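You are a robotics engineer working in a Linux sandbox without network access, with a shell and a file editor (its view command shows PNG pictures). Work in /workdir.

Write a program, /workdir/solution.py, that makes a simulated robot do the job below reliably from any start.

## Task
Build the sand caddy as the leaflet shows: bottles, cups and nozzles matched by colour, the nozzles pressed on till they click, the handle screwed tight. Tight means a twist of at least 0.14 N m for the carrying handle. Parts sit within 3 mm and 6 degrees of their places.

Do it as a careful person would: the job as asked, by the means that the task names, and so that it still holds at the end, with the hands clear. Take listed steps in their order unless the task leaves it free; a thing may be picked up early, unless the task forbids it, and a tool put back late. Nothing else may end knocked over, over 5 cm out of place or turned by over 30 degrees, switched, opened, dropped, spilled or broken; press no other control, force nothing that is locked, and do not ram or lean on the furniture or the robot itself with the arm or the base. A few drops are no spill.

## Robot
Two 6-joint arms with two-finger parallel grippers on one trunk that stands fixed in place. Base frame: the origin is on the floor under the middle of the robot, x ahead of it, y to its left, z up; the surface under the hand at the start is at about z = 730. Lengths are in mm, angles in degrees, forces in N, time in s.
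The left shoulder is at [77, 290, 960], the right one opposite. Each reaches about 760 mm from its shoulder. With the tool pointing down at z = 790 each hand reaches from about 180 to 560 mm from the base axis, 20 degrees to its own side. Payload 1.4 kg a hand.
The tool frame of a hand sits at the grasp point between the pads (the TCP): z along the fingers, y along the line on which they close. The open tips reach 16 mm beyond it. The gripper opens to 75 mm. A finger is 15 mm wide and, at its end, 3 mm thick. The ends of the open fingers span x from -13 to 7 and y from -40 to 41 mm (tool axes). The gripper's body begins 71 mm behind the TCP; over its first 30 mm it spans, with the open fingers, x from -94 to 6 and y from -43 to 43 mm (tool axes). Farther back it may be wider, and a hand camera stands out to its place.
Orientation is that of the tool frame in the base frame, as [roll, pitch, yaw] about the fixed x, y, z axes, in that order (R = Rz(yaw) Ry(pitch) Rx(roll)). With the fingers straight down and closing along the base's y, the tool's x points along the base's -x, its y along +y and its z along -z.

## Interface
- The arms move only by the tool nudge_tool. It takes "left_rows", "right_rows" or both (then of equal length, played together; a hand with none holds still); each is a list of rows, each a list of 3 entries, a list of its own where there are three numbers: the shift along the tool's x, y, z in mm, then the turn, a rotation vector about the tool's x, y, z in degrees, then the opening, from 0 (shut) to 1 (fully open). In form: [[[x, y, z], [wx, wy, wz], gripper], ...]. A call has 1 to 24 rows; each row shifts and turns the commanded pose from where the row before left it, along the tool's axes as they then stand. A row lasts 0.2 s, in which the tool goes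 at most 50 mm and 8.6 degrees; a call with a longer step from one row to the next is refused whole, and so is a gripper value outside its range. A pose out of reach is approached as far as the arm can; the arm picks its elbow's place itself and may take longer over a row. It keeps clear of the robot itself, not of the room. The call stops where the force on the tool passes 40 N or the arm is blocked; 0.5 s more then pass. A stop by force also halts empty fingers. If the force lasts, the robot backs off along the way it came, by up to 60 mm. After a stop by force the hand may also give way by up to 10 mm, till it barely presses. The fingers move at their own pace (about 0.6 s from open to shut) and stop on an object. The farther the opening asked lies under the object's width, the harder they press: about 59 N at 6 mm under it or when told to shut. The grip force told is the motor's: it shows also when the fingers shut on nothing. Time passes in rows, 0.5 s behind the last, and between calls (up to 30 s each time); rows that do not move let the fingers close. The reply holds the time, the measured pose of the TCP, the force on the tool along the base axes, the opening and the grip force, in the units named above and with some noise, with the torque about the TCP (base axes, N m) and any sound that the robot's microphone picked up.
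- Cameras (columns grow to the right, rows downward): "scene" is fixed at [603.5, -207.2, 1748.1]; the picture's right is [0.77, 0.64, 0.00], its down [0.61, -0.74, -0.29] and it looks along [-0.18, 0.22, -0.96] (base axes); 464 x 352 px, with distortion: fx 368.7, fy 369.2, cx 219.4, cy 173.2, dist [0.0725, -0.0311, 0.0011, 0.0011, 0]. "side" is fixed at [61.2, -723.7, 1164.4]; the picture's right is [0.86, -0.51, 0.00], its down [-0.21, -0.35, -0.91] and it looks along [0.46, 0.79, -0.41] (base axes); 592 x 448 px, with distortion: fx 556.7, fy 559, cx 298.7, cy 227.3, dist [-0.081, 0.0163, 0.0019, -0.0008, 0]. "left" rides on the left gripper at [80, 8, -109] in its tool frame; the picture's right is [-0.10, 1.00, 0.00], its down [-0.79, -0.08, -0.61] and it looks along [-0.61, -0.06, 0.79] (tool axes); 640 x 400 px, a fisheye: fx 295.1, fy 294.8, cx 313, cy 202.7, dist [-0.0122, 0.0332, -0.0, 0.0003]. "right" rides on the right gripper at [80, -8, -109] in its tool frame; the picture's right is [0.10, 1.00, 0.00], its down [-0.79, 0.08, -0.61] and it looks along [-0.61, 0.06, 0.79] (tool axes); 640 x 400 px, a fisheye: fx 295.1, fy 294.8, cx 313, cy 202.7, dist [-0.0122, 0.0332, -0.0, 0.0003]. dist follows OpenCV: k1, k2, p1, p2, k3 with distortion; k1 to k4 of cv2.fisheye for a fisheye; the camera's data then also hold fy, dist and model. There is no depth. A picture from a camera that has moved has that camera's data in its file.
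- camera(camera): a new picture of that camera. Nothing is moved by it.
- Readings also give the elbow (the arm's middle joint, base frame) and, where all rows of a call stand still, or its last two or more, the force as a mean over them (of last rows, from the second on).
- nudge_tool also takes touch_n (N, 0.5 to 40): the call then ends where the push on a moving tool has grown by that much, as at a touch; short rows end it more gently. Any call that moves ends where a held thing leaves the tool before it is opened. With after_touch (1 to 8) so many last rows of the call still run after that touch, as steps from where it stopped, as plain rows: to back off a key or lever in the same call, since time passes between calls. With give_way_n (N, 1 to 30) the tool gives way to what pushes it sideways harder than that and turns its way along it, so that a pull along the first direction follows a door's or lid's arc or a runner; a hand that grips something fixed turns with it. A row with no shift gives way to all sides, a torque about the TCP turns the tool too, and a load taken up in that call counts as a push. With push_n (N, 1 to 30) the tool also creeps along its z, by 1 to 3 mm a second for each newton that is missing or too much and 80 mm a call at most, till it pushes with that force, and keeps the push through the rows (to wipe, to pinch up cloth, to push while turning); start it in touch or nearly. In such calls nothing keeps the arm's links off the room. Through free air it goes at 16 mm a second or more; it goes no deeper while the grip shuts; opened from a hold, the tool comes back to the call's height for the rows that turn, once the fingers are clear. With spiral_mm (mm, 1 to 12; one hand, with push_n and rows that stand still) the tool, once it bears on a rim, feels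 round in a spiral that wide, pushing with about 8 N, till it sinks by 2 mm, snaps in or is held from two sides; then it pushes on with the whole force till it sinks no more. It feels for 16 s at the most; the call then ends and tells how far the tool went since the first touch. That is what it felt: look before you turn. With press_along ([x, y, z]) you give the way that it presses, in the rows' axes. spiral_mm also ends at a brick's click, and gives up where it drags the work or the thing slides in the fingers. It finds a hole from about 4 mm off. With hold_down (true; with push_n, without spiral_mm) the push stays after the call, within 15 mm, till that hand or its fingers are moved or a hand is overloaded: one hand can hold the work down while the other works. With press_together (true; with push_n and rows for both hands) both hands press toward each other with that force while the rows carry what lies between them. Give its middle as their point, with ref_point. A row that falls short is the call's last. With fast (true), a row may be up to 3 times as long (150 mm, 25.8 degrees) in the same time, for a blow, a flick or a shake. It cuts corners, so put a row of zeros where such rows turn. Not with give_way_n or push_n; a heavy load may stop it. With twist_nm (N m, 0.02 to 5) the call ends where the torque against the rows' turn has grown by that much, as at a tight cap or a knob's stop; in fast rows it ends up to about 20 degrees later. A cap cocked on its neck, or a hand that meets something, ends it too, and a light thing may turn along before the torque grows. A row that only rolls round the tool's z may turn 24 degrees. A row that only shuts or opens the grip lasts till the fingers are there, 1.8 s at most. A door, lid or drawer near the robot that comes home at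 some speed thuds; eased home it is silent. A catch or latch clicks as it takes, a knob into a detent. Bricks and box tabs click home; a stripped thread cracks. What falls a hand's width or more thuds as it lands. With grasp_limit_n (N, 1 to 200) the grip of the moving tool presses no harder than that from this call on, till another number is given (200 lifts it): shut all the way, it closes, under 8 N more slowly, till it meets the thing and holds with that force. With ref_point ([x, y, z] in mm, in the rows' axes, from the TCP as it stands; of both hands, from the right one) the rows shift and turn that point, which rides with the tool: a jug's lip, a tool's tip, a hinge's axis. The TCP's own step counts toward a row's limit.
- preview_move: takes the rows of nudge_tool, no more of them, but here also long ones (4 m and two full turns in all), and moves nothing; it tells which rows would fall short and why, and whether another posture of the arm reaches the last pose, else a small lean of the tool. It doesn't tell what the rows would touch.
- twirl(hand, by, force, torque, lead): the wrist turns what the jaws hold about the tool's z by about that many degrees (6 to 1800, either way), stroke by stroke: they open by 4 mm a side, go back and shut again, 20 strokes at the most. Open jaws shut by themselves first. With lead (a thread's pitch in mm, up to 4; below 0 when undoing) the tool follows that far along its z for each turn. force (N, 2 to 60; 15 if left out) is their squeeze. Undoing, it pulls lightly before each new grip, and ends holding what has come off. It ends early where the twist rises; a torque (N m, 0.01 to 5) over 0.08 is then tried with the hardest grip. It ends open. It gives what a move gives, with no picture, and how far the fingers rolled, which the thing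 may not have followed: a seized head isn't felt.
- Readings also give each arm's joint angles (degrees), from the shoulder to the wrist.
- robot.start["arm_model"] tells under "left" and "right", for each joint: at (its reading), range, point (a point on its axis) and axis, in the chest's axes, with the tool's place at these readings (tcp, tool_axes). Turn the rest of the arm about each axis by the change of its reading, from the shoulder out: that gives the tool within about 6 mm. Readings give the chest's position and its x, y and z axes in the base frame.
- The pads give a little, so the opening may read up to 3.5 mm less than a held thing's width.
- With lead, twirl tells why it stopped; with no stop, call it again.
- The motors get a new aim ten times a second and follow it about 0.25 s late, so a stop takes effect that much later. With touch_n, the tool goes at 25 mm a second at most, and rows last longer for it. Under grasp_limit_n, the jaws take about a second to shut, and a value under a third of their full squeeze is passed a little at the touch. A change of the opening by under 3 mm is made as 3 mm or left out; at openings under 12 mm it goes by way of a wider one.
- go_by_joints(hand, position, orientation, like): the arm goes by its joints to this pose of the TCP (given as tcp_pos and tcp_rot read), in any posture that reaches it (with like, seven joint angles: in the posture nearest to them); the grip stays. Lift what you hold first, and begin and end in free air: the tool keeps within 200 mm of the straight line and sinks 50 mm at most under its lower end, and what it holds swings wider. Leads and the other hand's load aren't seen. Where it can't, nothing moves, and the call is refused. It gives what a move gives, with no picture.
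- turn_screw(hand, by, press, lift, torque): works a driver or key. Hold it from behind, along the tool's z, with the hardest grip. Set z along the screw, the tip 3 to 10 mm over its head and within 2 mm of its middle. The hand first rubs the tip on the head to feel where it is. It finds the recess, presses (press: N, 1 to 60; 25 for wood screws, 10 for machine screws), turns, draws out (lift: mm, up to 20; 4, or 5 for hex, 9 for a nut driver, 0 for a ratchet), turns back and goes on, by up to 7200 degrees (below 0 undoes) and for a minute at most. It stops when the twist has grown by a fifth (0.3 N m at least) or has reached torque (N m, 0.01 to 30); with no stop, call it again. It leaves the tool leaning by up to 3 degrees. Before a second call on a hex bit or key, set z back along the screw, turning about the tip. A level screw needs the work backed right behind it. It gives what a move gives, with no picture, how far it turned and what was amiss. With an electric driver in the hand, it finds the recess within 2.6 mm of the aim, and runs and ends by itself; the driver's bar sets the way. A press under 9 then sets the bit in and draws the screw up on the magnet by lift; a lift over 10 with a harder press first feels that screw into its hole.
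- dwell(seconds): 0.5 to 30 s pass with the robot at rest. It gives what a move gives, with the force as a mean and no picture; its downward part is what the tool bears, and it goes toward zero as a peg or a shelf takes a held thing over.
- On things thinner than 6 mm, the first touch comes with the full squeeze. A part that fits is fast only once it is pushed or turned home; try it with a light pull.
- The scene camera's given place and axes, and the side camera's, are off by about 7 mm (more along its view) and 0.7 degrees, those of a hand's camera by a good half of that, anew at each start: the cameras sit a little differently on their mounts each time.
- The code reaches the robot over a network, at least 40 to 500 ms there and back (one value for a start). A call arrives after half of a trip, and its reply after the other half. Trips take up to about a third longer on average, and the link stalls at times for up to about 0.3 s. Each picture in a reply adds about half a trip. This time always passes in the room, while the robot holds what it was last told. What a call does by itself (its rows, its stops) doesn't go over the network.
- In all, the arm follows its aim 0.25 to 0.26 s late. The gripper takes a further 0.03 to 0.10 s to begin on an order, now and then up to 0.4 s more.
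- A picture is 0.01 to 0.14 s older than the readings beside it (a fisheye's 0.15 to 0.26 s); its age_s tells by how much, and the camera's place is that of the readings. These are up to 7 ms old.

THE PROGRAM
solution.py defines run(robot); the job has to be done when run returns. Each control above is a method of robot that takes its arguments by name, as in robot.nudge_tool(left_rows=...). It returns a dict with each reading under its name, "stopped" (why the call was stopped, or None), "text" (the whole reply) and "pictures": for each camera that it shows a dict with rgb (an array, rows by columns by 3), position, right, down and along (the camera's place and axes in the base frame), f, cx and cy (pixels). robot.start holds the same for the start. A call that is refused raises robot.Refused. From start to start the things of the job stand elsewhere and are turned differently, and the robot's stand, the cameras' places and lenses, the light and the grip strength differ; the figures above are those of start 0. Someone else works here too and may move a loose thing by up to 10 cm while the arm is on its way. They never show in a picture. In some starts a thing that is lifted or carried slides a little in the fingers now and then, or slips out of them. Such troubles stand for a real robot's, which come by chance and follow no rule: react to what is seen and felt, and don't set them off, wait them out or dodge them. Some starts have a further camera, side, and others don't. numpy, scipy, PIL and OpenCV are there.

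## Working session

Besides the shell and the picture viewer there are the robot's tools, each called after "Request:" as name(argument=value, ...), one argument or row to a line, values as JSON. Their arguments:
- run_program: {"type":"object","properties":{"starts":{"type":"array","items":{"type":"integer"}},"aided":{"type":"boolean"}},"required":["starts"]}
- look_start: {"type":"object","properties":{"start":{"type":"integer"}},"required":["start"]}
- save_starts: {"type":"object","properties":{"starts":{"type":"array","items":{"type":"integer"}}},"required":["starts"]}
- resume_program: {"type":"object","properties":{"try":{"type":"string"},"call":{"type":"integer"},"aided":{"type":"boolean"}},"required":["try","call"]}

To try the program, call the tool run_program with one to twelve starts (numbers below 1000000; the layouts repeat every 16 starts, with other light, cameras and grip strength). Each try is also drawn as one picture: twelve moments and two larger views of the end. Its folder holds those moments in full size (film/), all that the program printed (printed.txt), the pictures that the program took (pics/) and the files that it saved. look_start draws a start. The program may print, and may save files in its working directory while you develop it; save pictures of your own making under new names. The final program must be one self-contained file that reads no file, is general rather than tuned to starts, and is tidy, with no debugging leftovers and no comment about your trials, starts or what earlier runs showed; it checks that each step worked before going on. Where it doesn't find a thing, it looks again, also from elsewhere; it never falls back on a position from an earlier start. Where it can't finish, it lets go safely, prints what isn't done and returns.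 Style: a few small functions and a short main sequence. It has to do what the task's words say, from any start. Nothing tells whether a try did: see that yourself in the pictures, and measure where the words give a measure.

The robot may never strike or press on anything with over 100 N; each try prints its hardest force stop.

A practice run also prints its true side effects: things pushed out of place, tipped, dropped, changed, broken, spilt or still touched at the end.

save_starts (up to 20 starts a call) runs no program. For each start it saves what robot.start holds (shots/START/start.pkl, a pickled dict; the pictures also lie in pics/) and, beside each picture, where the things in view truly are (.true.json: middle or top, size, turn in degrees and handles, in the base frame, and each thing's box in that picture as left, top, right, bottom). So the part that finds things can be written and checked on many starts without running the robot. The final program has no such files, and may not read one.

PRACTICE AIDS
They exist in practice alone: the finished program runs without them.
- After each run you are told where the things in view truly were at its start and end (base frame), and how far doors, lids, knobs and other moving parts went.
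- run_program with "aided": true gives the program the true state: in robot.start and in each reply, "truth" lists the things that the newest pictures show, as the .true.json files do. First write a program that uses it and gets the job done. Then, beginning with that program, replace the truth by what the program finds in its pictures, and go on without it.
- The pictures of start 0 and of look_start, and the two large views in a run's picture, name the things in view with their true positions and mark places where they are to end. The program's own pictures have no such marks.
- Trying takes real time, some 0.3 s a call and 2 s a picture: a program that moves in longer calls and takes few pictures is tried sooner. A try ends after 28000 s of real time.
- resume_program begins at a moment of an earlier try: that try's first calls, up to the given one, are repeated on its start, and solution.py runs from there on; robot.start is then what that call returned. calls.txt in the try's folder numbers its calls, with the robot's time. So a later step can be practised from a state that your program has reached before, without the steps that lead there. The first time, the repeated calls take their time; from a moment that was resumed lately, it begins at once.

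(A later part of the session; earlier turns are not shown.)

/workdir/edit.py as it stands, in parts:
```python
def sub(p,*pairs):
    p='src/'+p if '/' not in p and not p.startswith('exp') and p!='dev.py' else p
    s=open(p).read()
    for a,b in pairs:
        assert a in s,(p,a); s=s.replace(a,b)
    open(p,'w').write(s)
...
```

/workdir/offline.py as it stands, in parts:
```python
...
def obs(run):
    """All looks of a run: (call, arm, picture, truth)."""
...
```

```bash
cd /workdir && cat src/f_task.py; cat dev.py full.py build.py edit.py
```

```text
# ---------------------------------------------------------------- the job

WORK_X = 310  # where both arms reach all of the foot
UPRIGHT_WRIST = 10.4  # the tilt that puts the wrist right above the grasp point
TIGHT = 0.17  # N m over the twist of the freely turning handle


def park(arm):
    travel(arm, pointing(0, 10, (300, 1.1 * arm.base[1], TABLE + 240)), TABLE + 240)


def find_foot(arm, foot):
    """Place the foot, looking from one place after another."""
    known = [] if foot.place is None else [foot.place[:2, 3]]
    for point in (*known, (470, 0), (330, 0), (470, 140), (470, -140)):
        travel(arm, view(arm, point, 230, 10), TABLE + 230)
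        picture, before = arm.picture(), foot.place
        for guess in (guess_foot(arm, picture, 24), guess_foot(arm, picture, 50), guess_foot(arm, picture, 92), before):
            if guess is not None:
                foot.put(guess)
                sighting = Sighting(arm, picture, {foot: FOOT_ROUGH}, FAR)
                if sighting.sees(foot):
                    sighting.accept()
                    return
        foot.place = before
    raise Failure("the foot is nowhere to be seen")


def calibrate(arm, foot):
    """Learn the arm's errors from views of the foot, which also gives both arms one frame."""
    known = foot.place
    find_foot(arm, foot)
    if known is not None and norm((foot.place - known)[:3, 3]) < 60 and abs(change(known @ inv(foot.place))[5]) < 10:
        arm.errors[BASE] = change(pose(at=-arm.base) @ known @ inv(foot.place) @ pose(at=arm.base) @ step(arm.errors[BASE]))
        foot.put(known)
    for height, tilt, turn in ((130, 15, 35), (90, 30, 0), (130, 15, -35), (200, 5, 0)):
        travel(arm, view(arm, foot.place[:3, 3], height, tilt, turn))
        if not arm.look({foot: STILL}, FAR).sees(foot):
            find_foot(arm, foot)


def drag(arm, foot, goal):
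    """Slide the gripped foot toward a point, as far as the hand can go."""
    foot.put(foot.pose, arm)
    grasp, start = arm.pose, foot.pose[:3, 3]
    for count in range(24):
        way, come = (goal - foot.pose[:3, 3]) * [1, 1, 0], (foot.pose[:3, 3] - start) * [1, 1, 0]
        ahead = shifted(grasp, come + way * min(1, (18 if count < 5 else 30) / norm(way)))
        if norm(way) < 8 or not (arm.grips(COLLAR_WIDTH) and arm.reaches(ahead) and arm.may_go(ahead)):
            break
        lead = arm.command - arm.links
        arm.send([arm.solve(between(arm.pose, ahead, part)) + lead for part in (0.5, 1)], rest=1)
    arm.anchor()
    foot.put(pose((0, 0, heading_of(foot.pose)), (*foot.pose[:2, 3], TABLE)))


def draw_near(arm, foot):
    """Take the foot by the collar of its stud and bring it to where both arms can work on it."""
    goal = np.array([WORK_X, 0.55 * foot.place[1, 3], TABLE])
    for _ in range(5):
        middle = foot.place[:3, 3].copy()
        if norm(middle - goal) < 25:
            return
        grasps = [pointing(arm.bearing(middle), tilt, middle + UP * (COLLAR_TOP - 1)) @ pose(at=(0, 0, -12)) for tilt in range(15, 45, 5)]
        grasp = clearest(arm, list(enumerate(grasps)), 36, 30, foot)
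        arm.grip = 36 / 75
        travel(arm, shifted(grasp, UP * 30))
        if arm.look({foot: FOOT_RESTING}).sees(foot):
            grasp = shifted(grasp, foot.place[:3, 3] - middle)
            arm.glide(grasp, pace=12)
            arm.settle(grasp)
            arm.set_opening(0)
            drag(arm, foot, goal)
            if arm.grips(COLLAR_WIDTH):
                arm.set_opening(36)
            arm.glide(shifted(arm.pose, UP * 60))
        find_foot(arm, foot)
    raise Failure("the foot could not be drawn near")


def set_up(left, right, foot):
    for arm in (right, left):
        arm.anchor()
        arm.calibrate_mount()
        park(arm)
    find_foot(left, foot)
    near, far = sorted((left, right), key=lambda arm: norm(arm.base - foot.place[:3, 3]))
    park(left)
    calibrate(near, foot)
    draw_near(near, foot)
    park(near)
    calibrate(far, foot)
    park(far)


def offer(arm, thing, foot):
    """Carry the held thing to just above its seat, checking both on the way. Returns the hand's heading."""
    for _ in range(4):
        seat = thing.seat
        heading = heading_of(clearest(arm, headings(arm, thing, seat), 2 * thing.radius + 18, LIFT[thing.kind][1], thing.base))
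        for height in (LIFT[thing.kind][1], thing.entry + 12):
            travel(arm, holding(thing, thing.seat + UP * height, heading))
            if not sees_both(arm, thing, foot):
                break
        else:
            return heading
        find_foot(arm, foot)
    raise Failure(f"the {thing.name} could not be brought to its place")


def sees_both(arm, thing, foot):
    """Place the held thing and the foot by one picture."""
    if not arm.grips(2 * thing.radius):
        raise Failure(f"the {thing.name} has slipped out of the fingers")
    picture, below = arm.picture(), {thing.base: SEATED, foot: FOOT_RESTING}
    sightings = [Sighting(arm, picture, {thing: HELD, **below}), Sighting(arm, picture, {thing: SLID, **below}, FAR)]
    sighting = sightings[int(sightings[1].match[thing] > sightings[0].match[thing] + 0.1)]
    if sighting.sees(foot):
        sighting.accept()
    return sighting.sees(thing) and sighting.sees(foot)


def lower(arm, thing, heading, aim):
    """Lower the held thing onto a point and let it bear there lightly. Returns how far below the point it has sunk."""
    bottom = thing.place[:3, 3]
    arm.glide(holding(thing, aim + UP * 5, heading), pace=5, rest=1)
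    arm.settle(holding(thing, aim + UP * 4, heading), bottom, 1.2)
    arm.glide(holding(thing, aim - UP, heading), pace=2, rest=0)
    arm.send([arm.command + arm.lead_for(-UP * force, bottom) for force in (2.5, 5)])
    return aim[2] - thing.pose[2, 3] - GIVE * arm.force[2]


def enter(arm, thing, foot):
    """Set the held thing into its seat. A touch on the rim tells what the camera can't: how far away the thing is."""
    for _ in range(3):
        heading = offer(arm, thing, foot)
        axes, rim = pose((0, 0, heading))[:3, :3], thing.seat + UP * thing.entry
        sunk = lower(arm, thing, heading, rim + axes @ (0, 5, 0))
        sight = (thing.pose - arm.pose @ arm.mount)[:3, 3]
        if abs(sunk) < 5:
            thing.put(shifted(thing.pose, sight * sunk / sight[2]), arm)
            for aside in ((0, 0, 0), (0, 0, 0), (1.3, 0, 0), (-1.3, 0, 0), (0, 1.3, 0), (0, -1.3, 0)):
                if lower(arm, thing, heading, rim + axes @ aside) > 1.5:
                    return heading
        arm.glide(shifted(arm.pose, UP * 15))
    raise Failure(f"the {thing.name} doesn't go in")


def slide_in(arm, thing, foot, short=0):
    """Enter the held thing and slide it down till it is at most so far short of its seat."""
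    heading = enter(arm, thing, foot)
    arm.glide(holding(thing, thing.seat + UP * (short - 3), heading), pace=4)
    if (thing.pose[:3, 3] - thing.seat)[2] > short + 3:
        arm.glide(holding(thing, thing.seat + UP * (thing.entry + 12), heading), pace=4)
        raise Failure(f"the {thing.name} doesn't slide down")


def seat_bottle(arm, bottle, foot):
    slide_in(arm, bottle, foot)
    let_go(arm, bottle, bottle.home, foot)
    arm.look({bottle: SEATED, foot: FOOT_RESTING})


def press_nozzle(arm, nozzle, foot):
    heading = enter(arm, nozzle, foot)
    arm.clicked = False
    for force in (10, 16, 21, 26, 30, 34):
        arm.send([arm.links + arm.lead_for(-UP * force, nozzle.place[:3, 3])], rest=3)
        if arm.clicked:
            arm.glide(holding(nozzle, nozzle.seat, heading), pace=2)
            let_go(arm, nozzle, nozzle.home, nozzle.base)
            arm.look({nozzle: (1, 1, 3, 2, 2, 0), foot: FOOT_RESTING})
            nozzle.place = nozzle.home
            return
    arm.glide(holding(nozzle, nozzle.seat + UP * (nozzle.entry + 12), heading), pace=4)
    raise Failure(f"the {nozzle.name} doesn't click")


def swing(arm, point, turn):
    """Turn the hand about the vertical through a point, to a heading so far from the arm's bearing."""
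    bearing = arm.bearing(point)
    now = (heading_of(arm.pose) - bearing + 180) % 360 - 180
    turns = np.linspace(now, turn, int(abs(turn - now) / 7.6) + 2)[1:]
    if not arm.follow([pointing(bearing + angle, UPRIGHT_WRIST, point) for angle in turns]):
        raise Failure("the hand was stopped in a stroke")
    return pointing(bearing + turn, UPRIGHT_WRIST, point)


def tighten(arm, handle):
    """Turn the handle, stroke by stroke, till its twist has risen. The grip is light enough to slip then."""
    knob, twists = apply(handle.pose, UP * (GRIP_HEIGHT["handle"] - 3)), []
    for squeeze in [23] * 7 + [27] * 3:
        arm.settle(swing(arm, knob, 90))
        arm.set_opening(0, grasp_limit_n=squeeze)
        arm.send([], rest=3)
        for turn in (45, 0, -45, -90):
            swing(arm, knob - 2 * UP, turn)
            twists.append(arm.torque[2])
            if twists[-1] - np.median(twists) > TIGHT:
                return swing(arm, knob - 2 * UP, turn - 8) is not None
        arm.set_opening(2 * handle.radius + 18)
    return False


def screw_handle(arm, handle, foot):
    slide_in(arm, handle, foot, THREAD)
    arm.set_opening(2 * handle.radius + 18)
    handle.carrier, handle.place = foot, shifted(handle.home, UP * THREAD / 2)
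    tight = tighten(arm, handle)
    let_go(arm, handle, handle.home, foot)
    arm.look({handle: (1, 1, 3, 2, 2, 0), foot: FOOT_RESTING})
    if not tight:
        raise Failure("the handle doesn't get tight")


def put_on(arm, thing, foot):
    """Take a part and fix it in its place, beginning again after a mishap."""
    fix = {"bottle": seat_bottle, "nozzle": press_nozzle, "handle": screw_handle}[thing.kind]
    for _ in range(5):
        try:
            if thing.carrier is None:
                take(arm, thing)
            return fix(arm, thing, foot)
        except (Failure, arm.robot.Refused) as trouble:
            print(f"Trying again: {trouble}")
            if thing.carrier is thing.base:
                raise
            if not arm.grips(2 * thing.radius):
                thing.put(None)
    raise Failure(f"the {thing.name} could not be put on")


def withdraw(arm):
    """Put back what the hand still holds, and take the hand out of the way."""
    with suppress(Failure, arm.robot.Refused):
        if arm.load:
            put_back(arm, arm.load)
        park(arm)


def run(robot):
    foot, bottles, nozzles, handle = make_parts()
    things = [foot, *bottles, *nozzles, handle]
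    left, right = Arm(robot, "left", things), Arm(robot, "right", things)
    try:
        set_up(left, right, foot)
        for arm, parts in ((left, bottles), (right, [*nozzles, handle])):
            search(arm, *parts)
            for part in parts:
                put_on(arm, part, foot)
            park(arm)
        print("The sand caddy is built.")
    except (Failure, robot.Refused) as trouble:
        withdraw(left)
        withdraw(right)
        print(f"Stopped: {trouble}. Not put on:", ", ".join(part.name for part in things[1:] if part.carrier is not part.base) or "none")
"""Development hooks: logs every call, keeps the truth, draws the fits."""
import numpy as np, pickle, cv2, os, time, core
from core import *
np.set_printoptions(precision=2,suppress=True,linewidth=220)
LOG=open('dev.txt','a',buffering=1)
def log(*a): print(*a,file=LOG)
class Spy:
    def __init__(s,robot): s.r=robot; s.start=robot.start; s.Refused=robot.Refused; s.truth={}; s.n=0; s.note(robot.start); s.t=robot.start.get('t',0); s.pic=None
    def note(s,r):
        for t in r.get('truth') or []: s.truth[t['name']]=t
    def __getattr__(s,name):
        def call(**kw):
            r=getattr(s.r,name)(**kw); s.note(r); s.n+=1; s.t=r.get('t',s.t)
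            if name=='camera': s.pic=r['pictures']; return r
            extra=[l for l in r['text'].split('\n') if not l.startswith(('t:','left_','right_','chest','left joints allow','right joints allow','stops so far'))]
            if (extra and extra!=['every row is in reach']) or r['stopped']: log('   !!',s.n,name,r['stopped'],extra)
            return r
        return call
    def true(s,thing):
        n={'foot':'caddy foot','handle':'carrying handle'}.get(thing.name,thing.name.replace('bottle','sand bottle')); t=s.truth.get(n)
        return t and (t['centre'],t['yaw'],t['tilt'],t['foot_top_z'])
_init=Sighting.__init__; count=[0]; DRAW=[True]
def init(self,arm,picture,loose,reaches=NEAR):
    t0=time.process_time(); _init(self,arm,picture,loose,reaches); count[0]+=1
    mv=self.x[27:]
    log(f'   fit {count[0]} call {getattr(arm.robot,"n",0)}',' '.join(f'{t.name}:{self.match[t]:.2f}/{self.shown[t]}' for t in loose),'moved',mv if len(mv)<16 else '','pass',self.x[PASSING][:3],f'{time.process_time()-t0:.1f}s')
    if DRAW[0]:
        im=cv2.resize(np.clip(picture.rgb,0,255).astype(np.uint8)[...,::-1],None,fx=2,fy=2,interpolation=cv2.INTER_CUBIC)
        scene=dict(zip(self.things,self.in_camera(self.x,self.things)))
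        for t in loose:
            p,n,pa=outline(picture,scene,t)
            if not len(p): continue
            uv=picture.pixels(apply(scene[t],p)); off,w=picture.edges(uv,n,pa,2)
            for u,o,ww in zip(uv,off,w): cv2.circle(im,tuple(((u+.5)*2-.5).round().astype(int).tolist()),1,(255,255,255) if ww>0 and abs(o)<1.1 else (0,0,255),-1)
        os.makedirs('fit',exist_ok=True); cv2.imwrite(f'fit/{count[0]:03d}.jpg',im,[cv2.IMWRITE_JPEG_QUALITY,85])
Sighting.__init__=init
def state(arm,tag=''):
    p=arm.pose; log(f'{tag} call {arm.robot.n} t={arm.robot.t} {arm.side} at',p[:3,3],'head',round(heading_of(p),1),'tilt',round(180-lean_of(p),1),'lead',arm.command-arm.motors,'F',arm.force,'T',arm.torque,'open',arm.opening,arm.squeeze)
_glide=Arm.glide
def glide(self,*goals,**kw):
    r=_glide(self,*goals,**kw); log('   glide call',self.robot.n,'t',self.robot.t,'to',goals[-1][:3,3],'miss',self.pose[:3,3]-goals[-1][:3,3],'dq',self.links-self.solve(goals[-1]),'lead',self.command-self.links,'trim',self.trim); return r
Arm.glide=glide
_picture=Arm.picture
def picture(self):
    p=_picture(self); robot=self.robot; os.makedirs('obs',exist_ok=True); others=[t.carrier for t in self.things if isinstance(t.carrier,Arm)]
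    for a in [self,*others]: a.robot=None
    pickle.dump((self,{**{k:v for k,v in robot.pic[self.side].items() if k!='rgb'},'jpg':cv2.imencode('.png',np.asarray(robot.pic[self.side]['rgb'])[...,::-1])[1]},dict(robot.truth)),open(f'obs/{robot.n:03d}.pkl','wb'))
    for a in [self,*others]: a.robot=robot
    return p
Arm.picture=picture
_lower=core.lower
def lower(arm,thing,heading,aim):
    r=_lower(arm,thing,heading,aim); ax=pose((0,0,heading))[:3,:3]
    log(f'LOWER {thing.name} call {arm.robot.n} aim',(aim-thing.seat)@ax,'at',(thing.pose[:3,3]-thing.seat)@ax,f'sunk {r:.2f} lean {lean_of(thing.pose):.1f} F',arm.force); return r
core.lower=lower
_lead=Arm.lead_for
def lead_for(arm,force,point):
    t=[t for t in arm.things if t.carrier is arm]
    if t and t[0].base: log(f'   push {force} call {arm.robot.n} now at',t[0].pose[:3,3]-t[0].seat,'F',arm.force,'T',arm.torque,'open',arm.opening)
    return _lead(arm,force,point)
Arm.lead_for=lead_for
_put_on=core.put_on; ARMS=[]
_arm_init=Arm.__init__
def arm_init(self,*a): _arm_init(self,*a); ARMS.append(self)
Arm.__init__=arm_init
def put_on(arm,thing,foot):
    save(ARMS,'before_'+thing.name.replace(' ','_')); r=_put_on(arm,thing,foot); log('PLACED',thing.name,'call',arm.robot.n,'t',arm.robot.t,arm.robot.true(thing),'base',arm.robot.true(thing.base)); return r
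core.put_on=put_on
_swing=core.swing
def swing(arm,point,turn):
    r=_swing(arm,point,turn); log('SWING',turn,'call',arm.robot.n,'miss',arm.pose[:3,3]-point,'F',arm.force,'T',arm.torque,'open',arm.opening,arm.squeeze); return r
core.swing=swing
_print=print
def cprint(*a): _print(*a); log('PRINT',*a)
core.print=cprint
def save(arms,tag):
    robot=arms[0].robot
    for a in arms: a.robot=None
    pickle.dump((robot.n,arms),open(f'{tag}.pkl','wb'))
    for a in arms: a.robot=robot
    log('SAVED',tag,'call',robot.n,'t',robot.t)
def load(robot,path):
    robot.n,arms=pickle.load(open('/workdir/runs/'+path+'.pkl','rb'))
    for a in arms: a.robot=robot; a.clicked=False; a.trim=getattr(a,'trim',np.zeros(6))
    ARMS[:]=arms
    f,B,N,H=make_parts()
    for t,new in zip(arms[0].things,[f,*B,*N,H]): t.surfaces,t.home,t.entry=new.surfaces,new.home,new.entry
    return arms
from dev import *
def run(robot): core.run(Spy(robot))
import glob,sys
open('core.py','w').write(''.join(open(f).read() for f in sorted(glob.glob('src/*.py'))).rstrip()+'\n')
def sub(p,*pairs):
    p='src/'+p if '/' not in p and not p.startswith('exp') and p!='dev.py' else p
    s=open(p).read()
    for a,b in pairs:
        assert a in s,(p,a); s=s.replace(a,b)
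    open(p,'w').write(s)
def cut(p,a,b,new):
    p='src/'+p if not p.startswith('exp') else p; s=open(p).read(); i=s.index(a); j=s.index(b,i) if b else len(s)
    open(p,'w').write(s[:i]+new+s[j:])
```

```bash
cd /workdir && python3 - <<'E'
from edit import *
sub('dev.py',("'stops so far'))","'stops so far','head pan'))"))
E
ls runs | tail -12; ls runs/025_start11 runs/025_start11/film; cat runs/025_start11/printed.txt; grep -n 'PLACED\|PRINT\|SAVED' runs/025_start11/dev.txt | head -50; cat offline.py mont.py peek.py
```

```text
021_start3
022_start1
023_start1
024_start1
025_start10
025_start11
025_start4
025_start5
025_start6
025_start7
025_start8
025_start9
runs/025_start11:
before_blue_bottle.pkl
before_green_bottle.pkl
before_purple_bottle.pkl
before_purple_nozzle.pkl
before_red_bottle.pkl
before_yellow_bottle.pkl
calls.txt
dev.txt
film
film.png
fit
obs
pics
printed.txt
solution.py

runs/025_start11/film:
00_0s.png
01_28s.png
02_56s.png
03_83s.png
04_107s.png
05_135s.png
06_182s.png
07_226s.png
08_281s.png
09_350s.png
10_456s.png
11_558s.png
Trying again: the purple nozzle doesn't click
Trying again: the purple nozzle doesn't click
Trying again: the purple nozzle doesn't go in
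Trying again: the purple nozzle doesn't click
Trying again: the purple nozzle doesn't click
Stopped: the purple nozzle could not be put on. Not put on: purple nozzle, blue nozzle, green nozzle, yellow nozzle, red nozzle, handle
56:SAVED before_purple_bottle call 68 t 100.2
85:PLACED purple bottle call 94 t 138.1 ([298.0, -6.0, 782.0], -115.0, 0, [744.0, 821.0]) base ([327.0, 42.0, 747.0], 42.0, 0, [730.0, 764.0])
86:SAVED before_blue_bottle call 94 t 138.1
115:PLACED blue bottle call 120 t 177.0 ([271.0, 54.0, 782.0], 98.0, 0, [744.0, 821.0]) base ([327.0, 42.0, 747.0], 42.0, 0, [730.0, 764.0])
116:SAVED before_green_bottle call 120 t 177.0
157:PLACED green bottle call 156 t 228.7 ([320.0, 99.0, 782.0], -152.0, 0, [744.0, 821.0]) base ([327.0, 42.0, 747.0], 42.0, 0, [730.0, 764.0])
158:SAVED before_yellow_bottle call 156 t 228.7
186:PLACED yellow bottle call 181 t 266.6 ([377.0, 66.0, 782.0], -116.0, 0, [744.0, 821.0]) base ([327.0, 42.0, 747.0], 42.0, 0, [730.0, 764.0])
187:SAVED before_red_bottle call 181 t 266.6
216:PLACED red bottle call 207 t 304.8 ([363.0, 1.0, 782.0], -138.0, 0, [744.0, 821.0]) base ([327.0, 42.0, 747.0], 42.0, 0, [730.0, 764.0])
229:SAVED before_purple_nozzle call 210 t 311.6
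266:PRINT Trying again: the purple nozzle doesn't click
298:PRINT Trying again: the purple nozzle doesn't click
347:PRINT Trying again: the purple nozzle doesn't go in
379:PRINT Trying again: the purple nozzle doesn't click
427:PRINT Trying again: the purple nozzle doesn't click
433:PRINT Stopped: the purple nozzle could not be put on. Not put on: purple nozzle, blue nozzle, green nozzle, yellow nozzle, red nozzle, handle
import pickle,types,json,glob
from core import *
np.set_printoptions(precision=2,suppress=True,linewidth=220)
def truth(s):
    T={}
    for f in glob.glob(f'shots/{s}/pics/*.true.json'):
        d=json.load(open(f)); d=d if isinstance(d,list) else d.get('things',d)
        for t in d: T[t['name']]=t
    return T
def setup(s,side):
    st=pickle.load(open(f'shots/{s}/start.pkl','rb')); T=truth(s)
    foot=make_foot(); B=[make_bottle(c) for c in COLOURS]; N=[make_nozzle(c) for c in COLOURS]; H=make_handle()
    A=Arm(types.SimpleNamespace(start=st),side,[foot,*B,*N,H]); A.calibrate_mount()
    p=Picture(st['pictures'][side]); p.hide_gripper(inv(A.mount),A.opening)
    foot.put(pose((0,0,T['caddy foot']['yaw']-90),(*T['caddy foot']['centre'][:2],730)))
    g=guess_foot(A,p,24); A.errors[BASE]=change(pose(at=-A.base)@foot.pose@inv(g)@pose(at=A.base))
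    Sighting(A,p,{foot:STILL},FAR).accept()
    tp={}
    for t in B+N+[H]:
        d=T.get({'handle':'carrying handle'}.get(t.name,t.name.replace('bottle','sand bottle')))
        if d: tp[t]=pose(at=(*d['centre'][:2],d['foot_top_z'][0]))
    return A,p,foot,B,N,H,tp
def from_run(run,ckpt,call,side,opening=52):
    n,arms=pickle.load(open(f'runs/{run}/{ckpt}.pkl','rb')); A=arms[side=='right']
    st=pickle.load(open('shots/0/start.pkl','rb')); A0=Arm(types.SimpleNamespace(start=st),side,[])
    d=json.load(open(f'runs/{run}/pics/{call:03d}_{side}.json')); d['rgb']=cv2.imread(f'runs/{run}/pics/{call:03d}_{side}.png')[...,::-1]
    cam=pose(Rotation.from_matrix(np.transpose([d['right'],d['down'],d['along']])).as_matrix(),d['position'])
    A.links=A.motors=A.solve(cam@inv(A0.mount),None,lambda a:A.chain(a)[0]); A.opening=opening
    p=Picture(d); p.hide_gripper(inv(A.mount),opening); return A,p
def draw(S,picture,things,size=None):
    im=cv2.resize(np.clip(picture.rgb,0,255).astype(np.uint8)[...,::-1],None,fx=3,fy=3,interpolation=cv2.INTER_CUBIC)
    scene=dict(zip(S.things,S.in_camera(S.x,S.things)))
    for t in things:
        p,n,pa=outline(picture,scene,t)
        if not len(p): continue
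        uv=picture.pixels(apply(scene[t],p)); off,w=picture.edges(uv,n,pa,2)
        for u,o,ww in zip(uv,off,w): cv2.circle(im,tuple(((u+.5)*3-.5).round().astype(int).tolist()),1,(255,255,255) if ww>0 and abs(o)<1.1 else (0,0,255),-1)
    if size:
        u=picture.pixels(apply(scene[things[0]],UP*things[0].height/2))*3; im=cv2.getRectSubPix(im,(size,size),tuple(u.tolist()))
        cv2.putText(im,f'{S.match[things[0]]:.2f}',(3,18),0,.6,(255,0,255),2)
    return im
def obs(run):
    """All looks of a run: (call, arm, picture, truth)."""
    import os
    O=sorted(glob.glob(f'runs/{run}/obs/*.pkl')); P=[f for f in sorted(glob.glob(f'runs/{run}/pics/*.png')) if not os.path.basename(f).startswith('000') and f.endswith(('left.png','right.png'))]
    out=[]
    for o in O:
        A,d,T=pickle.load(open(o,'rb'))
        if 'jpg' in d: d['rgb']=cv2.imdecode(d['jpg'],1)[...,::-1]
        else: d['rgb']=cv2.imread(P[len(P)-len(O)+O.index(o)])[...,::-1]
        p=Picture(d); p.hide_gripper(inv(A.mount),A.opening); out.append((int(os.path.basename(o)[:3]),A,p,T))
    return out
import sys
from PIL import Image, ImageDraw
def mont(out,files,cols=2,scale=1.0,crop=None):
    ims=[Image.open(f).convert('RGB') for f in files]
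    if crop: ims=[i.crop(crop) for i in ims]
    ims=[i.resize((int(i.width*scale),int(i.height*scale)),Image.LANCZOS) for i in ims]
    w=max(i.width for i in ims);h=max(i.height for i in ims)
    M=Image.new('RGB',(w*cols,h*((len(ims)+cols-1)//cols)))
    for k,(im,f) in enumerate(zip(ims,files)):
        ImageDraw.Draw(im).text((3,3),f.split('/')[-1][:-4],fill=(255,0,255))
        M.paste(im,((k%cols)*w,(k//cols)*h))
    M.save(out)
if __name__=='__main__':
    import argparse
    a=argparse.ArgumentParser();a.add_argument('files',nargs='+');a.add_argument('-o',default='pics/m.png');a.add_argument('-c',type=int,default=2);a.add_argument('-s',type=float,default=1);a.add_argument('-r',default=None)
    a=a.parse_args(); mont(a.o,a.files,a.c,a.s,tuple(map(int,a.r.split(','))) if a.r else None)
import cv2,numpy as np
def run(robot):
    s=robot.start
    print({k:v for k,v in s.items() if k.startswith(('right_','left_open','t')) and k not in('text','truth')})
    for c in ('right','scene'):
        r=robot.camera(camera=c); cv2.imwrite(f'peek_{c}.png',np.asarray(r['pictures'][c]['rgb'])[...,::-1])
    print([(t['name'],t['centre'],t['tilt']) for t in r['truth'] if 'foot' in t['name']])
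```

```bash
cd /workdir && sed -n 217,300p runs/025_start11/dev.txt | cut -c1-260
```

```text
   glide call 208 t 309.1 to [300.   329.97 970.  ] miss [ 2.63 -0.7   1.05] dq [ 0.14  0.04 -0.28 -0.31  0.02  0.4 ] lead [-0.56 -0.84  0.93  0.12 -0.55 -0.86] trim [ 0. -0.  0. -0.  0.  0.]
   glide call 209 t 311.6 to [ 461.57 -308.37  955.  ] miss [-0.44 -0.39  3.05] dq [-0.14 -0.82  0.56 -0.39 -0.21 -0.07] lead [ 0.56  0.83  0.08 -0.1   0.48  0.53] trim [0. 0. 0. 0. 0. 0.]
   fit 61 call 210 purple nozzle:1.00/35 moved [ 1.58  1.49 -0.54] pass [-0.   -0.   -0.02] 0.1s
   fit 62 call 210 blue nozzle:1.00/34 moved [ 1.59  1.33 -0.79] pass [-0.   -0.   -0.03] 0.1s
   fit 63 call 210 blue nozzle:0.36/33 moved [3.59 8.66 0.15] pass [ 0.   -0.02  0.01] 0.1s
   fit 64 call 210 blue nozzle:0.16/13 moved [4.71 9.59 0.21] pass [ 0.01 -0.02  0.01] 0.1s
   fit 65 call 210 green nozzle:1.00/37 moved [ 0.92  1.78 -0.62] pass [-0.   -0.   -0.02] 0.1s
   fit 66 call 210 yellow nozzle:0.85/34 moved [ 1.46  0.3  -0.6 ] pass [-0.   -0.   -0.02] 0.1s
   fit 67 call 210 red nozzle:1.00/37 moved [ 2.42  1.42 -0.75] pass [-0.   -0.   -0.03] 0.1s
   fit 68 call 210 handle:0.90/115 moved [ 4.05  1.51 -0.29] pass [ 0.   -0.   -0.01] 0.1s
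   fit 69 call 210 handle:0.49/109 moved [-8.23 -0.85  0.18] pass [-0.01  0.    0.01] 0.1s
   fit 70 call 210 handle:0.17/106 moved [-1.93 -1.46 -0.17] pass [-0.    0.   -0.01] 0.1s
SAVED before_purple_nozzle call 210 t 311.6
   glide call 212 t 316.9 to [ 548.07 -111.28  795.46] miss [2.31 3.11 1.17] dq [ 0.22  0.79 -1.82  0.67 -0.02  0.05] lead [ 0.2   0.01  1.17 -1.17  0.43  0.04] trim [0. 0. 0. 0. 0. 0.]
   fit 71 call 213 purple nozzle:1.00/75 moved [-2.76  1.46  0.16] pass [-0.06 -0.15  0.12] 0.1s
   glide call 214 t 319.4 to [ 545.31 -109.82  752.12] miss [ 0.25 -0.48 -0.18] dq [-0.02 -0.11  0.27 -0.25  0.05 -0.29] lead [ 0.27  0.81  0.37 -0.24  0.38  0.51] trim [0. 0. 0. 0. 0. 0.]
   glide call 216 t 322.7 to [ 545.34 -108.94  776.5 ] miss [-2.8  -0.83 -7.06] dq [ 0.03  1.23 -0.83  0.72  0.01  0.07] lead [ 0.15 -1.92  0.24 -0.22  0.51  0.05] trim [0. 0. 0. 0. 0. 0.]
   glide call 218 t 326.4 to [293.23   0.83 876.08] miss [ 0.39 -0.93 -1.58] dq [-0.13  0.23  0.04 -0.02  0.    0.02] lead [ 0.55 -1.03  0.61 -0.48  0.12  0.38] trim [0. 0. 0. 0. 0. 0.]
   fit 72 call 219 purple nozzle:0.94/62 purple bottle:0.42/77 foot:0.83/204 moved [-1.01  0.5   1.44 -0.55  0.2   0.26 -0.87  1.08 -0.16  0.02] pass [0.03 0.12 0.27] 0.2s
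   fit 73 call 219 purple nozzle:0.98/60 purple bottle:0.42/77 foot:0.83/204 moved [-2.25  0.38  2.56 -0.64 -0.85  0.26 -0.87  1.08 -0.16  0.02] pass [0.03 0.12 0.27] 0.2s
   glide call 220 t 328.9 to [294.86   0.38 850.44] miss [-0.64  1.81  1.15] dq [ 0.32 -0.23  0.07 -0.24  0.26  0.32] lead [-0.13  0.87  0.58 -0.27 -0.52 -0.27] trim [0. 0. 0. 0. 0. 0.]
   fit 74 call 221 purple nozzle:0.97/60 purple bottle:0.52/79 foot:0.82/209 moved [-0.76 -0.11  0.67 -0.34 -0.75  0.43 -0.82 -0.34 -0.59  0.  ] pass [-0.08 -0.05 -0.19] 0.2s
   fit 75 call 221 purple nozzle:0.97/60 purple bottle:0.53/78 foot:0.82/209 moved [-1.21 -0.16  1.05 -0.35 -1.18  0.43 -0.82 -0.34 -0.59  0.  ] pass [-0.08 -0.05 -0.19] 0.2s
   glide call 222 t 331.4 to [290.31   3.12 842.74] miss [-0.61 -3.78 -3.56] dq [-0.33  0.26  0.49 -0.05 -0.22 -0.38] lead [ 0.41  0.55  0.09 -0.31 -0.31  0.41] trim [0. 0. 0. 0. 0. 0.]
   glide call 223 t 332.7 to [290.31   3.12 841.74] miss [-0.66 -1.14 -1.84] dq [-0.13  0.15  0.23 -0.1  -0.22  0.09] lead [ 0.55  0.12 -0.45 -0.25  0.14  0.34] trim [0. 0. 0. 0. 0. 0.]
   glide call 224 t 333.9 to [290.31   3.12 841.74] miss [-0.39  0.46 -0.87] dq [ 0.03  0.18 -0.06 -0.03 -0.11  0.09] lead [ 0.5  -0.26 -0.48 -0.12  0.39  0.16] trim [ 0.   -0.07 -0.12  0.    0.11  0.  ]
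   glide call 225 t 335.4 to [290.31   3.12 836.74] miss [1.36 2.6  2.31] dq [ 0.05 -0.32 -0.07 -0.42 -0.06  0.08] lead [0.43 0.37 0.18 0.01 0.48 0.01] trim [ 0.   -0.16 -0.11  0.    0.1  -0.04]
   push [-0.  -0.  -2.5] call 225 now at [-2.47  5.87 10.08] F [0.2 1.  0.2] T [ 0.    0.01 -0.02] open 23.7
   push [-0. -0. -5.] call 225 now at [-2.47  5.87 10.08] F [0.2 1.  0.2] T [ 0.    0.01 -0.02] open 23.7
LOWER purple nozzle call 226 aim [0.  5.  8.8] at [2.05 6.21 8.12] sunk 0.08 lean 0.5 F [-0.1  0.3  4. ]
   glide call 227 t 338.5 to [294.3    0.12 842.66] miss [-2.79 -2.51 -3.2 ] dq [0.18 0.32 0.29 0.29 0.27 0.28] lead [-0.44 -0.22 -0.44  0.18 -0.16 -0.63] trim [ 0.   -0.14 -0.1   0.    0.09 -0.04]
   glide call 228 t 339.9 to [294.3    0.12 841.66] miss [-0.15 -0.72 -1.28] dq [ 0.07  0.25 -0.08  0.15  0.2  -0.23] lead [-0.5  -0.67 -0.43 -0.31 -0.45 -0.35] trim [ 0.   -0.14 -0.1   0.    0.09 -0.04]
   glide call 229 t 341.1 to [294.3    0.12 836.66] miss [2.83 1.99 2.97] dq [-0.17 -0.21 -0.4  -0.09 -0.11 -0.24] lead [-0.33 -0.12  0.55 -0.37 -0.36  0.12] trim [ 0.   -0.25 -0.09  0.   -0.01 -0.04]
   push [-0.  -0.  -2.5] call 229 now at [ 2.95  2.16 10.75] F [0.6 2.  0.8] T [-0.09 -0.02  0.02] open 23.7
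   push [-0. -0. -5.] call 229 now at [ 2.95  2.16 10.75] F [0.6 2.  0.8] T [-0.09 -0.02  0.02] open 23.7
LOWER purple nozzle call 230 aim [0.  0.  8.8] at [-0.93 -0.86  6.99] sunk 1.27 lean 0.1 F [ 0.3 -0.4  3.6]
   glide call 231 t 344.2 to [294.3    0.12 842.66] miss [-2.11 -3.73 -4.18] dq [-0.16  0.39  0.44  0.16 -0.15 -0.05] lead [ 0.01 -0.51 -0.75  0.24  0.05  0.24] trim [ 0.   -0.23 -0.09  0.   -0.01 -0.03]
   glide call 232 t 345.5 to [294.3    0.12 841.66] miss [0.83 0.03 0.21] dq [-0.16  0.33 -0.56  0.53 -0.15  0.02] lead [ 0.26 -1.02 -0.18 -0.59  0.3   0.23] trim [ 0.   -0.23 -0.08  0.   -0.01 -0.03]
   glide call 233 t 346.9 to [294.3    0.12 836.66] miss [1.27 0.9  0.11] dq [-0.12 -0.21  0.33 -0.72 -0.12  0.01] lead [ 0.43 -0.51  0.09 -0.    0.47  0.2 ] trim [ 0.08 -0.36 -0.08 -0.24  0.06 -0.03]
   push [-0.  -0.  -2.5] call 233 now at [1.35 1.06 7.88] F [ 2.   2.  -0.4] T [-0.01  0.05  0.02] open 23.7
   push [-0. -0. -5.] call 233 now at [1.35 1.06 7.88] F [ 2.   2.  -0.4] T [-0.01  0.05  0.02] open 23.7
LOWER purple nozzle call 234 aim [0.  0.  8.8] at [ 0.23 -0.41  5.72] sunk 2.93 lean 0.4 F [-0.2 -0.1  1. ]
   push [ -0.  -0. -10.] call 234 now at [ 0.47 -0.07  5.72] F [-0.2 -0.1  1. ] T [-0.03  0.02  0.  ] open 23.7
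   push [ -0.  -0. -16.] call 235 now at [ 0.13 -0.55  3.15] F [ 0.2 -0.2  7.1] T [-0.01 -0.01 -0.01] open 23.7
   push [ -0.  -0. -21.] call 236 now at [-0.06 -0.85 -0.06] F [ 1.  -0.1 13.3] T [-0.08  0.07  0.  ] open 23.7
   push [ -0.  -0. -26.] call 237 now at [-0.1  -0.98 -3.06] F [-0.2  0.6 18.4] T [-0.11  0.01  0.01] open 23.7
   push [ -0.  -0. -30.] call 238 now at [-1.8  -2.75 -5.29] F [ 0.9  0.4 24.8] T [-0.14  0.08  0.03] open 23.7
   push [ -0.  -0. -34.] call 239 now at [-2.31 -3.43 -7.64] F [ 0.8 -0.4 28.2] T [-0.16  0.04  0.01] open 23.7
   glide call 241 t 361.4 to [294.3    0.12 849.66] miss [-0.57 -0.91 -0.65] dq [ 0.02  0.1  -0.01  0.21  0.09 -0.03] lead [ 0.08 -1.14 -0.69  0.1   0.3  -0.13] trim [ 0.06 -0.27 -0.06 -0.18  0.05 -0.02]
PRINT Trying again: the purple nozzle doesn't click
   glide call 243 t 363.4 to [294.3    0.12 873.86] miss [-0.44 -0.56  1.48] dq [ 0.04 -0.16 -0.13  0.39  0.08 -0.1 ] lead [-0.03 -0.86 -0.57 -0.04  0.12  0.06] trim [ 0.05 -0.22 -0.05 -0.14  0.04 -0.02]
   fit 76 call 244 purple nozzle:0.87/60 purple bottle:0.19/77 foot:0.80/202 moved [-0.42 -0.09  0.34  0.35 -0.26  0.81  0.17 -0.89  0.47  0.05] pass [ 0.09 -0.09  0.24] 0.2s
   fit 77 call 244 purple nozzle:0.90/60 purple bottle:0.19/77 foot:0.80/202 moved [-0.83 -0.09  0.69  0.64 -0.58  0.81  0.17 -0.89  0.47  0.05] pass [ 0.09 -0.09  0.24] 0.2s
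   glide call 245 t 365.8 to [294.3    1.46 849.31] miss [ 0.79 -1.15 -0.54] dq [-0.28 -0.22  0.48 -0.48 -0.23 -0.2 ] lead [ 0.41  0.8   0.1  -0.13  0.5   0.41] trim [ 0.04 -0.17 -0.04 -0.11  0.03 -0.01]
   fit 78 call 246 purple nozzle:0.85/60 purple bottle:0.19/72 foot:0.80/207 moved [-0.31 -0.01  0.28  0.14 -0.31  0.9   0.03  0.45 -0.61  0.08] pass [-0.09  0.04 -0.2 ] 0.2s
   fit 79 call 246 purple nozzle:0.85/60 purple bottle:0.18/72 foot:0.80/208 moved [-0.47 -0.02  0.42  0.21 -0.49  0.93  0.03  0.45 -0.61  0.08] pass [-0.09  0.04 -0.2 ] 0.3s
   glide call 247 t 368.2 to [290.44   4.01 842.02] miss [ 3.1  -1.78 -0.43] dq [-0.36  0.05  0.04 -0.2   0.27 -0.54] lead [ 0.8   0.63  0.13 -0.21  0.26  0.98] trim [ 0.03 -0.16 -0.03 -0.11  0.03 -0.01]
   glide call 248 t 369.4 to [290.44   4.01 841.02] miss [ 2.43 -1.53 -1.21] dq [-0.13  0.26 -0.1  -0.06  0.6  -0.31] lead [ 0.66  0.38  0.27 -0.15 -0.58  0.85] trim [ 0.03 -0.15 -0.03 -0.1   0.03 -0.01]
   glide call 249 t 370.7 to [290.44   4.01 841.02] miss [ 2.44 -1.49 -1.64] dq [-0.12  0.13  0.21 -0.44  0.6  -0.31] lead [ 0.69 -0.16  0.11  0.34 -1.31  0.88] trim [ 0.03 -0.15  0.01 -0.07 -0.27 -0.01]
   glide call 250 t 372.0 to [290.44   4.01 841.02] miss [ 2.32 -1.47 -1.55] dq [-0.12  0.11  0.22 -0.44  0.57 -0.31] lead [ 0.75 -0.4  -0.31  0.92 -1.74  1.03] trim [ 0.09 -0.14  0.01  0.15 -0.55  0.14]
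   glide call 251 t 373.2 to [290.44   4.01 841.02] miss [ 2.23 -1.46 -1.14] dq [-0.12  0.14  0.07 -0.22  0.57 -0.22] lead [ 0.8  -0.62 -0.49  1.1  -2.01  1.08] trim [ 0.15 -0.19 -0.09  0.35 -0.81  0.29]
   glide call 252 t 374.6 to [290.44   4.01 836.02] miss [ 1.72 -1.35  3.36] dq [-0.07 -0.33 -0.34  0.65  0.57 -0.16] lead [ 0.8   0.15  0.35 -0.41 -2.24  1.14] trim [ 0.2  -0.25 -0.09  0.34 -1.05  0.38]
   push [-0.  -0.  -2.5] call 252 now at [-2.09  1.63 11.16] F [ 0.8 -1.5 -1.3] T [-0.1  -0.15  0.04] open 23.7
   push [-0. -0. -5.] call 252 now at [-2.09  1.63 11.16] F [ 0.8 -1.5 -1.3] T [-0.1  -0.15  0.04] open 23.7
LOWER purple nozzle call 253 aim [0.  5.  8.8] at [-0.78  2.78  5.03] sunk 3.60 lean 0.6 F [ 1.6 -0.7  1.1]
   glide call 254 t 377.7 to [296.22   3.85 838.41] miss [-3.25 -0.93 -4.16] dq [ 0.35  0.73 -0.12  0.45  0.17  0.23] lead [-0.19  0.06 -0.56  0.37 -1.72  0.01] trim [ 0.18 -0.22 -0.08  0.3  -0.93  0.34]
   glide call 255 t 378.9 to [296.22   3.85 837.41] miss [-1.4  -1.19 -2.67] dq [-0.15  0.68 -0.39  0.65 -0.49 -0.06] lead [-0.07 -1.26  0.15 -0.63 -1.11  0.02] trim [ 0.17 -0.21 -0.08  0.29 -0.89  0.32]
   glide call 256 t 380.2 to [296.22   3.85 837.41] miss [-1.36 -1.12 -1.48] dq [-0.15  0.41 -0.28  0.6  -0.49 -0.06] lead [ 0.2  -1.7   0.69 -1.17 -0.21  0.13] trim [ 0.16 -0.53  0.11 -0.03 -0.85  0.31]
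   glide call 257 t 381.5 to [296.22   3.85 837.41] miss [-1.7  -1.67 -0.92] dq [-0.11 -0.26  0.64 -0.25 -0.37 -0.06] lead [ 0.39 -1.34  0.11 -0.68  0.25  0.23] trim [ 0.23 -0.71  0.24 -0.32 -0.59  0.33]
   glide call 258 t 382.7 to [296.22   3.85 837.41] miss [-1.76 -1.6  -1.01] dq [ 0.04 -0.24  0.62 -0.23 -0.06 -0.05] lead [ 0.39 -0.64 -0.84 -0.18  0.28  0.32] trim [ 0.28 -0.68  0.23 -0.31 -0.39  0.34]
   glide call 259 t 384.2 to [296.22   3.85 832.41] miss [-1.77 -1.62  3.29] dq [ 0.03 -0.65  0.19  0.61 -0.07 -0.06] lead [ 0.33  0.59 -1.01 -1.12  0.35  0.4 ] trim [ 0.26 -0.54 -0.07 -0.18 -0.37  0.35]
   push [-0.  -0.  -2.5] call 259 now at [-1.79 -1.65 11.1 ] F [-1.  -2.5 -0.6] T [-0.05  0.   -0.02] open 23.7
   push [-0. -0. -5.] call 259 now at [-1.79 -1.65 11.1 ] F [-1.  -2.5 -0.6] T [-0.05  0.   -0.02] open 23.7
LOWER purple nozzle call 260 aim [0.  0.  8.8] at [-3.48 -0.16  4.18] sunk 4.29 lean 1.0 F [-0.4 -1.2  2.2]
   push [ -0.  -0. -10.] call 260 now at [-2.02 -2.84  4.18] F [-0.4 -1.2  2.2] T [-0.05  0.   -0.01] open 23.7
   push [ -0.  -0. -16.] call 261 now at [-2.5  -3.51  2.69] F [-0.1 -0.7  9. ] T [-0.05  0.02 -0.01] open 23.7
   push [ -0.  -0. -21.] call 262 now at [-2.42 -3.43  1.71] F [ 0.   0.7 15.9] T [-0.07  0.06 -0.03] open 23.7
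   push [ -0.  -0. -26.] call 263 now at [-2.79 -3.91  1.31] F [ 1.2 -0.1 20.5] T [-0.12  0.08 -0.03] open 23.7
   push [ -0.  -0. -30.] call 264 now at [-2.91 -4.07  0.23] F [-0.5 -0.2 23.6] T [-0.13  0.07  0.  ] open 23.7
   push [ -0.  -0. -34.] call 265 now at [-4.35 -5.92 -1.76] F [-0.6  0.4 27.8] T [-0.14  0.1  -0.04] open 23.7
   glide call 267 t 398.8 to [296.22   3.85 845.41] miss [-0.76 -1.38 -0.26] dq [ 0.01  0.11 -0.11  0.47  0.09 -0.11] lead [ 0.05 -1.3  -0.57 -0.13 -0.03  0.05] trim [ 0.22 -0.44 -0.06 -0.15 -0.3   0.29]
PRINT Trying again: the purple nozzle doesn't click
   glide call 269 t 400.7 to [296.21   3.85 869.61] miss [-0.43 -0.53  0.81] dq [ 0.06 -0.32  0.29 -0.1   0.14 -0.01] lead [-0.08 -0.84 -0.98  0.48 -0.23  0.  ] trim [ 0.17 -0.35 -0.05 -0.12 -0.24  0.23]
   fit 80 call 270 purple nozzle:0.62/65 purple bottle:0.19/79 foot:0.80/207 moved [-1.21 -0.12 -0.11  0.41 -1.02  0.89  0.05 -1.02  0.62  0.02] pass [ 0.1  -0.1   0.22] 0.2s
```

View /workdir/runs/025_start11/film.png

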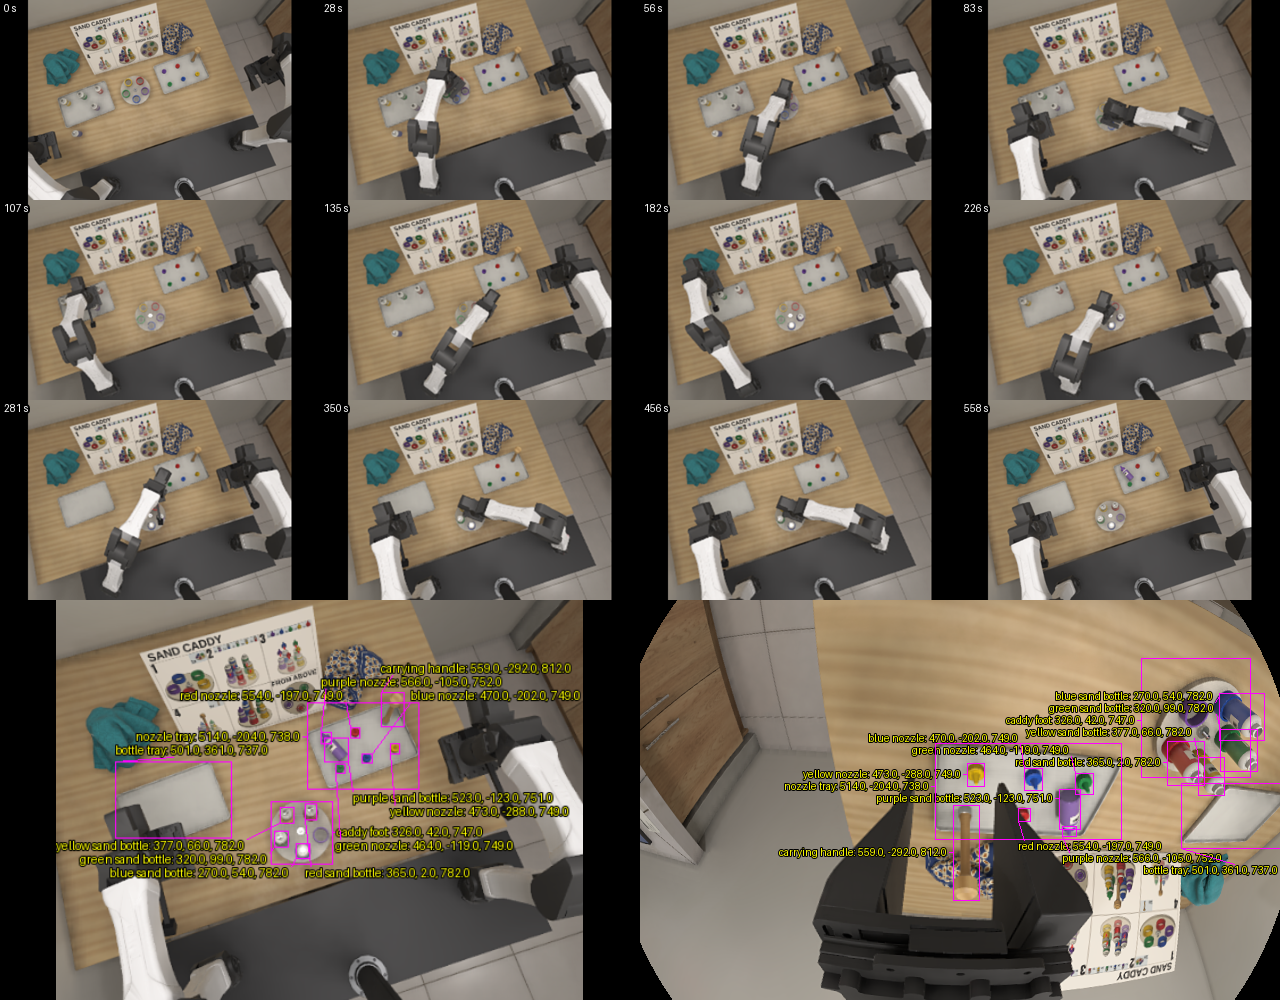

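```bash
cd /workdir && python3 - <<'E'
from offline import *
for n,A,p,T in obs('025_start11'):
    if n>=213: print(n,{k:(T[k]['centre'],T[k]['tilt'],T[k]['foot_top_z']) for k in ('purple nozzle','purple sand bottle')})
E
sed -n 228,246p runs/025_start11/calls.txt | cut -c1-250; grep -h '!!' runs/025_start*/dev.txt | grep -v 'head pan' | grep -i 'snap\|click\|sound' | cut -c1-200 | head -40; python3 mont.py runs/025_start11/fit/07[4-9].jpg -c 2 -s 0.6
```

```text
213 {'purple nozzle': ([547.0, -112.0, 749.0], 0, [734.0, 765.0]), 'purple sand bottle': ([298.0, -6.0, 782.0], 0, [744.0, 821.0])}
219 {'purple nozzle': ([296.0, -7.0, 874.0], 1, [859.0, 890.0]), 'purple sand bottle': ([298.0, -6.0, 782.0], 0, [744.0, 821.0])}
221 {'purple nozzle': ([297.0, -5.0, 853.0], 2, [837.0, 869.0]), 'purple sand bottle': ([298.0, -6.0, 782.0], 0, [744.0, 821.0])}
244 {'purple nozzle': ([298.0, -8.0, 875.0], 0, [859.0, 891.0]), 'purple sand bottle': ([298.0, -8.0, 828.0], 1, [789.0, 867.0])}
246 {'purple nozzle': ([299.0, -7.0, 850.0], 0, [834.0, 866.0]), 'purple sand bottle': ([299.0, -6.0, 803.0], 1, [764.0, 842.0])}
270 {'purple nozzle': ([300.0, -5.0, 870.0], 0, [855.0, 886.0]), 'purple sand bottle': ([300.0, -5.0, 823.0], 1, [784.0, 862.0])}
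272 {'purple nozzle': ([300.0, -3.0, 851.0], 0, [835.0, 866.0]), 'purple sand bottle': ([300.0, -3.0, 804.0], 1, [765.0, 843.0])}
283 {'purple nozzle': ([295.0, -6.0, 867.0], 1, [851.0, 883.0]), 'purple sand bottle': ([295.0, -6.0, 820.0], 0, [782.0, 859.0])}
285 {'purple nozzle': ([297.0, -8.0, 846.0], 0, [831.0, 862.0]), 'purple sand bottle': ([297.0, -8.0, 799.0], 1, [761.0, 838.0])}
296 {'purple nozzle': ([294.0, -5.0, 872.0], 1, [856.0, 888.0]), 'purple sand bottle': ([295.0, -3.0, 825.0], 2, [785.0, 864.0])}
298 {'purple nozzle': ([299.0, -8.0, 848.0], 1, [832.0, 864.0]), 'purple sand bottle': ([300.0, -7.0, 801.0], 3, [762.0, 841.0])}
309 {'purple nozzle': ([297.0, -3.0, 872.0], 0, [856.0, 887.0]), 'purple sand bottle': ([298.0, -2.0, 824.0], 3, [785.0, 864.0])}
311 {'purple nozzle': ([298.0, -6.0, 849.0], 0, [833.0, 864.0]), 'purple sand bottle': ([299.0, -5.0, 802.0], 3, [762.0, 842.0])}
335 {'purple nozzle': ([299.0, -5.0, 872.0], 0, [856.0, 887.0]), 'purple sand bottle': ([299.0, -4.0, 825.0], 1, [786.0, 864.0])}
337 {'purple nozzle': ([299.0, -5.0, 850.0], 0, [834.0, 865.0]), 'purple sand bottle': ([300.0, -4.0, 803.0], 1, [764.0, 842.0])}
348 {'purple nozzle': ([294.0, -3.0, 873.0], 1, [857.0, 888.0]), 'purple sand bottle': ([294.0, -3.0, 826.0], 1, [787.0, 865.0])}
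350 {'purple nozzle': ([297.0, -6.0, 851.0], 0, [835.0, 866.0]), 'purple sand bottle': ([298.0, -6.0, 804.0], 1, [765.0, 843.0])}
228 339.9 s nudge_tool
229 341.1 s nudge_tool
230 342.8 s nudge_tool
231 344.2 s nudge_tool
232 345.5 s nudge_tool
233 346.9 s nudge_tool
234 348.6 s nudge_tool
235 350.2 s nudge_tool
236 351.8 s nudge_tool
237 353.5 s nudge_tool
238 355.1 s nudge_tool
239 356.8 s nudge_tool
240 358.4 s nudge_tool
241 361.4 s nudge_tool
242 361.8 s preview_move
243 363.4 s nudge_tool
244 363.7 s camera
245 365.8 s nudge_tool
246 366.1 s camera
   !! 244 nudge_tool None ['heard: snap']
   !! 274 nudge_tool None ['heard: snap']
   !! 303 nudge_tool None ['heard: snap']
   !! 335 nudge_tool None ['heard: snap']
   !! 361 nudge_tool None ['heard: snap']
   !! 233 nudge_tool None ['heard: snap']
   !! 260 nudge_tool None ['heard: snap']
   !! 291 nudge_tool None ['heard: snap']
   !! 319 nudge_tool None ['heard: snap']
   !! 350 nudge_tool None ['heard: snap']
   !! 266 nudge_tool None ['heard: snap']
   !! 297 nudge_tool None ['heard: snap']
   !! 326 nudge_tool None ['heard: snap']
   !! 353 nudge_tool None ['heard: snap']
   !! 398 nudge_tool None ['heard: snap']
   !! 225 nudge_tool None ['heard: snap']
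   !! 255 nudge_tool None ['heard: snap']
   !! 287 nudge_tool None ['heard: snap']
   !! 316 nudge_tool None ['heard: snap']
   !! 343 nudge_tool None ['heard: snap']
```

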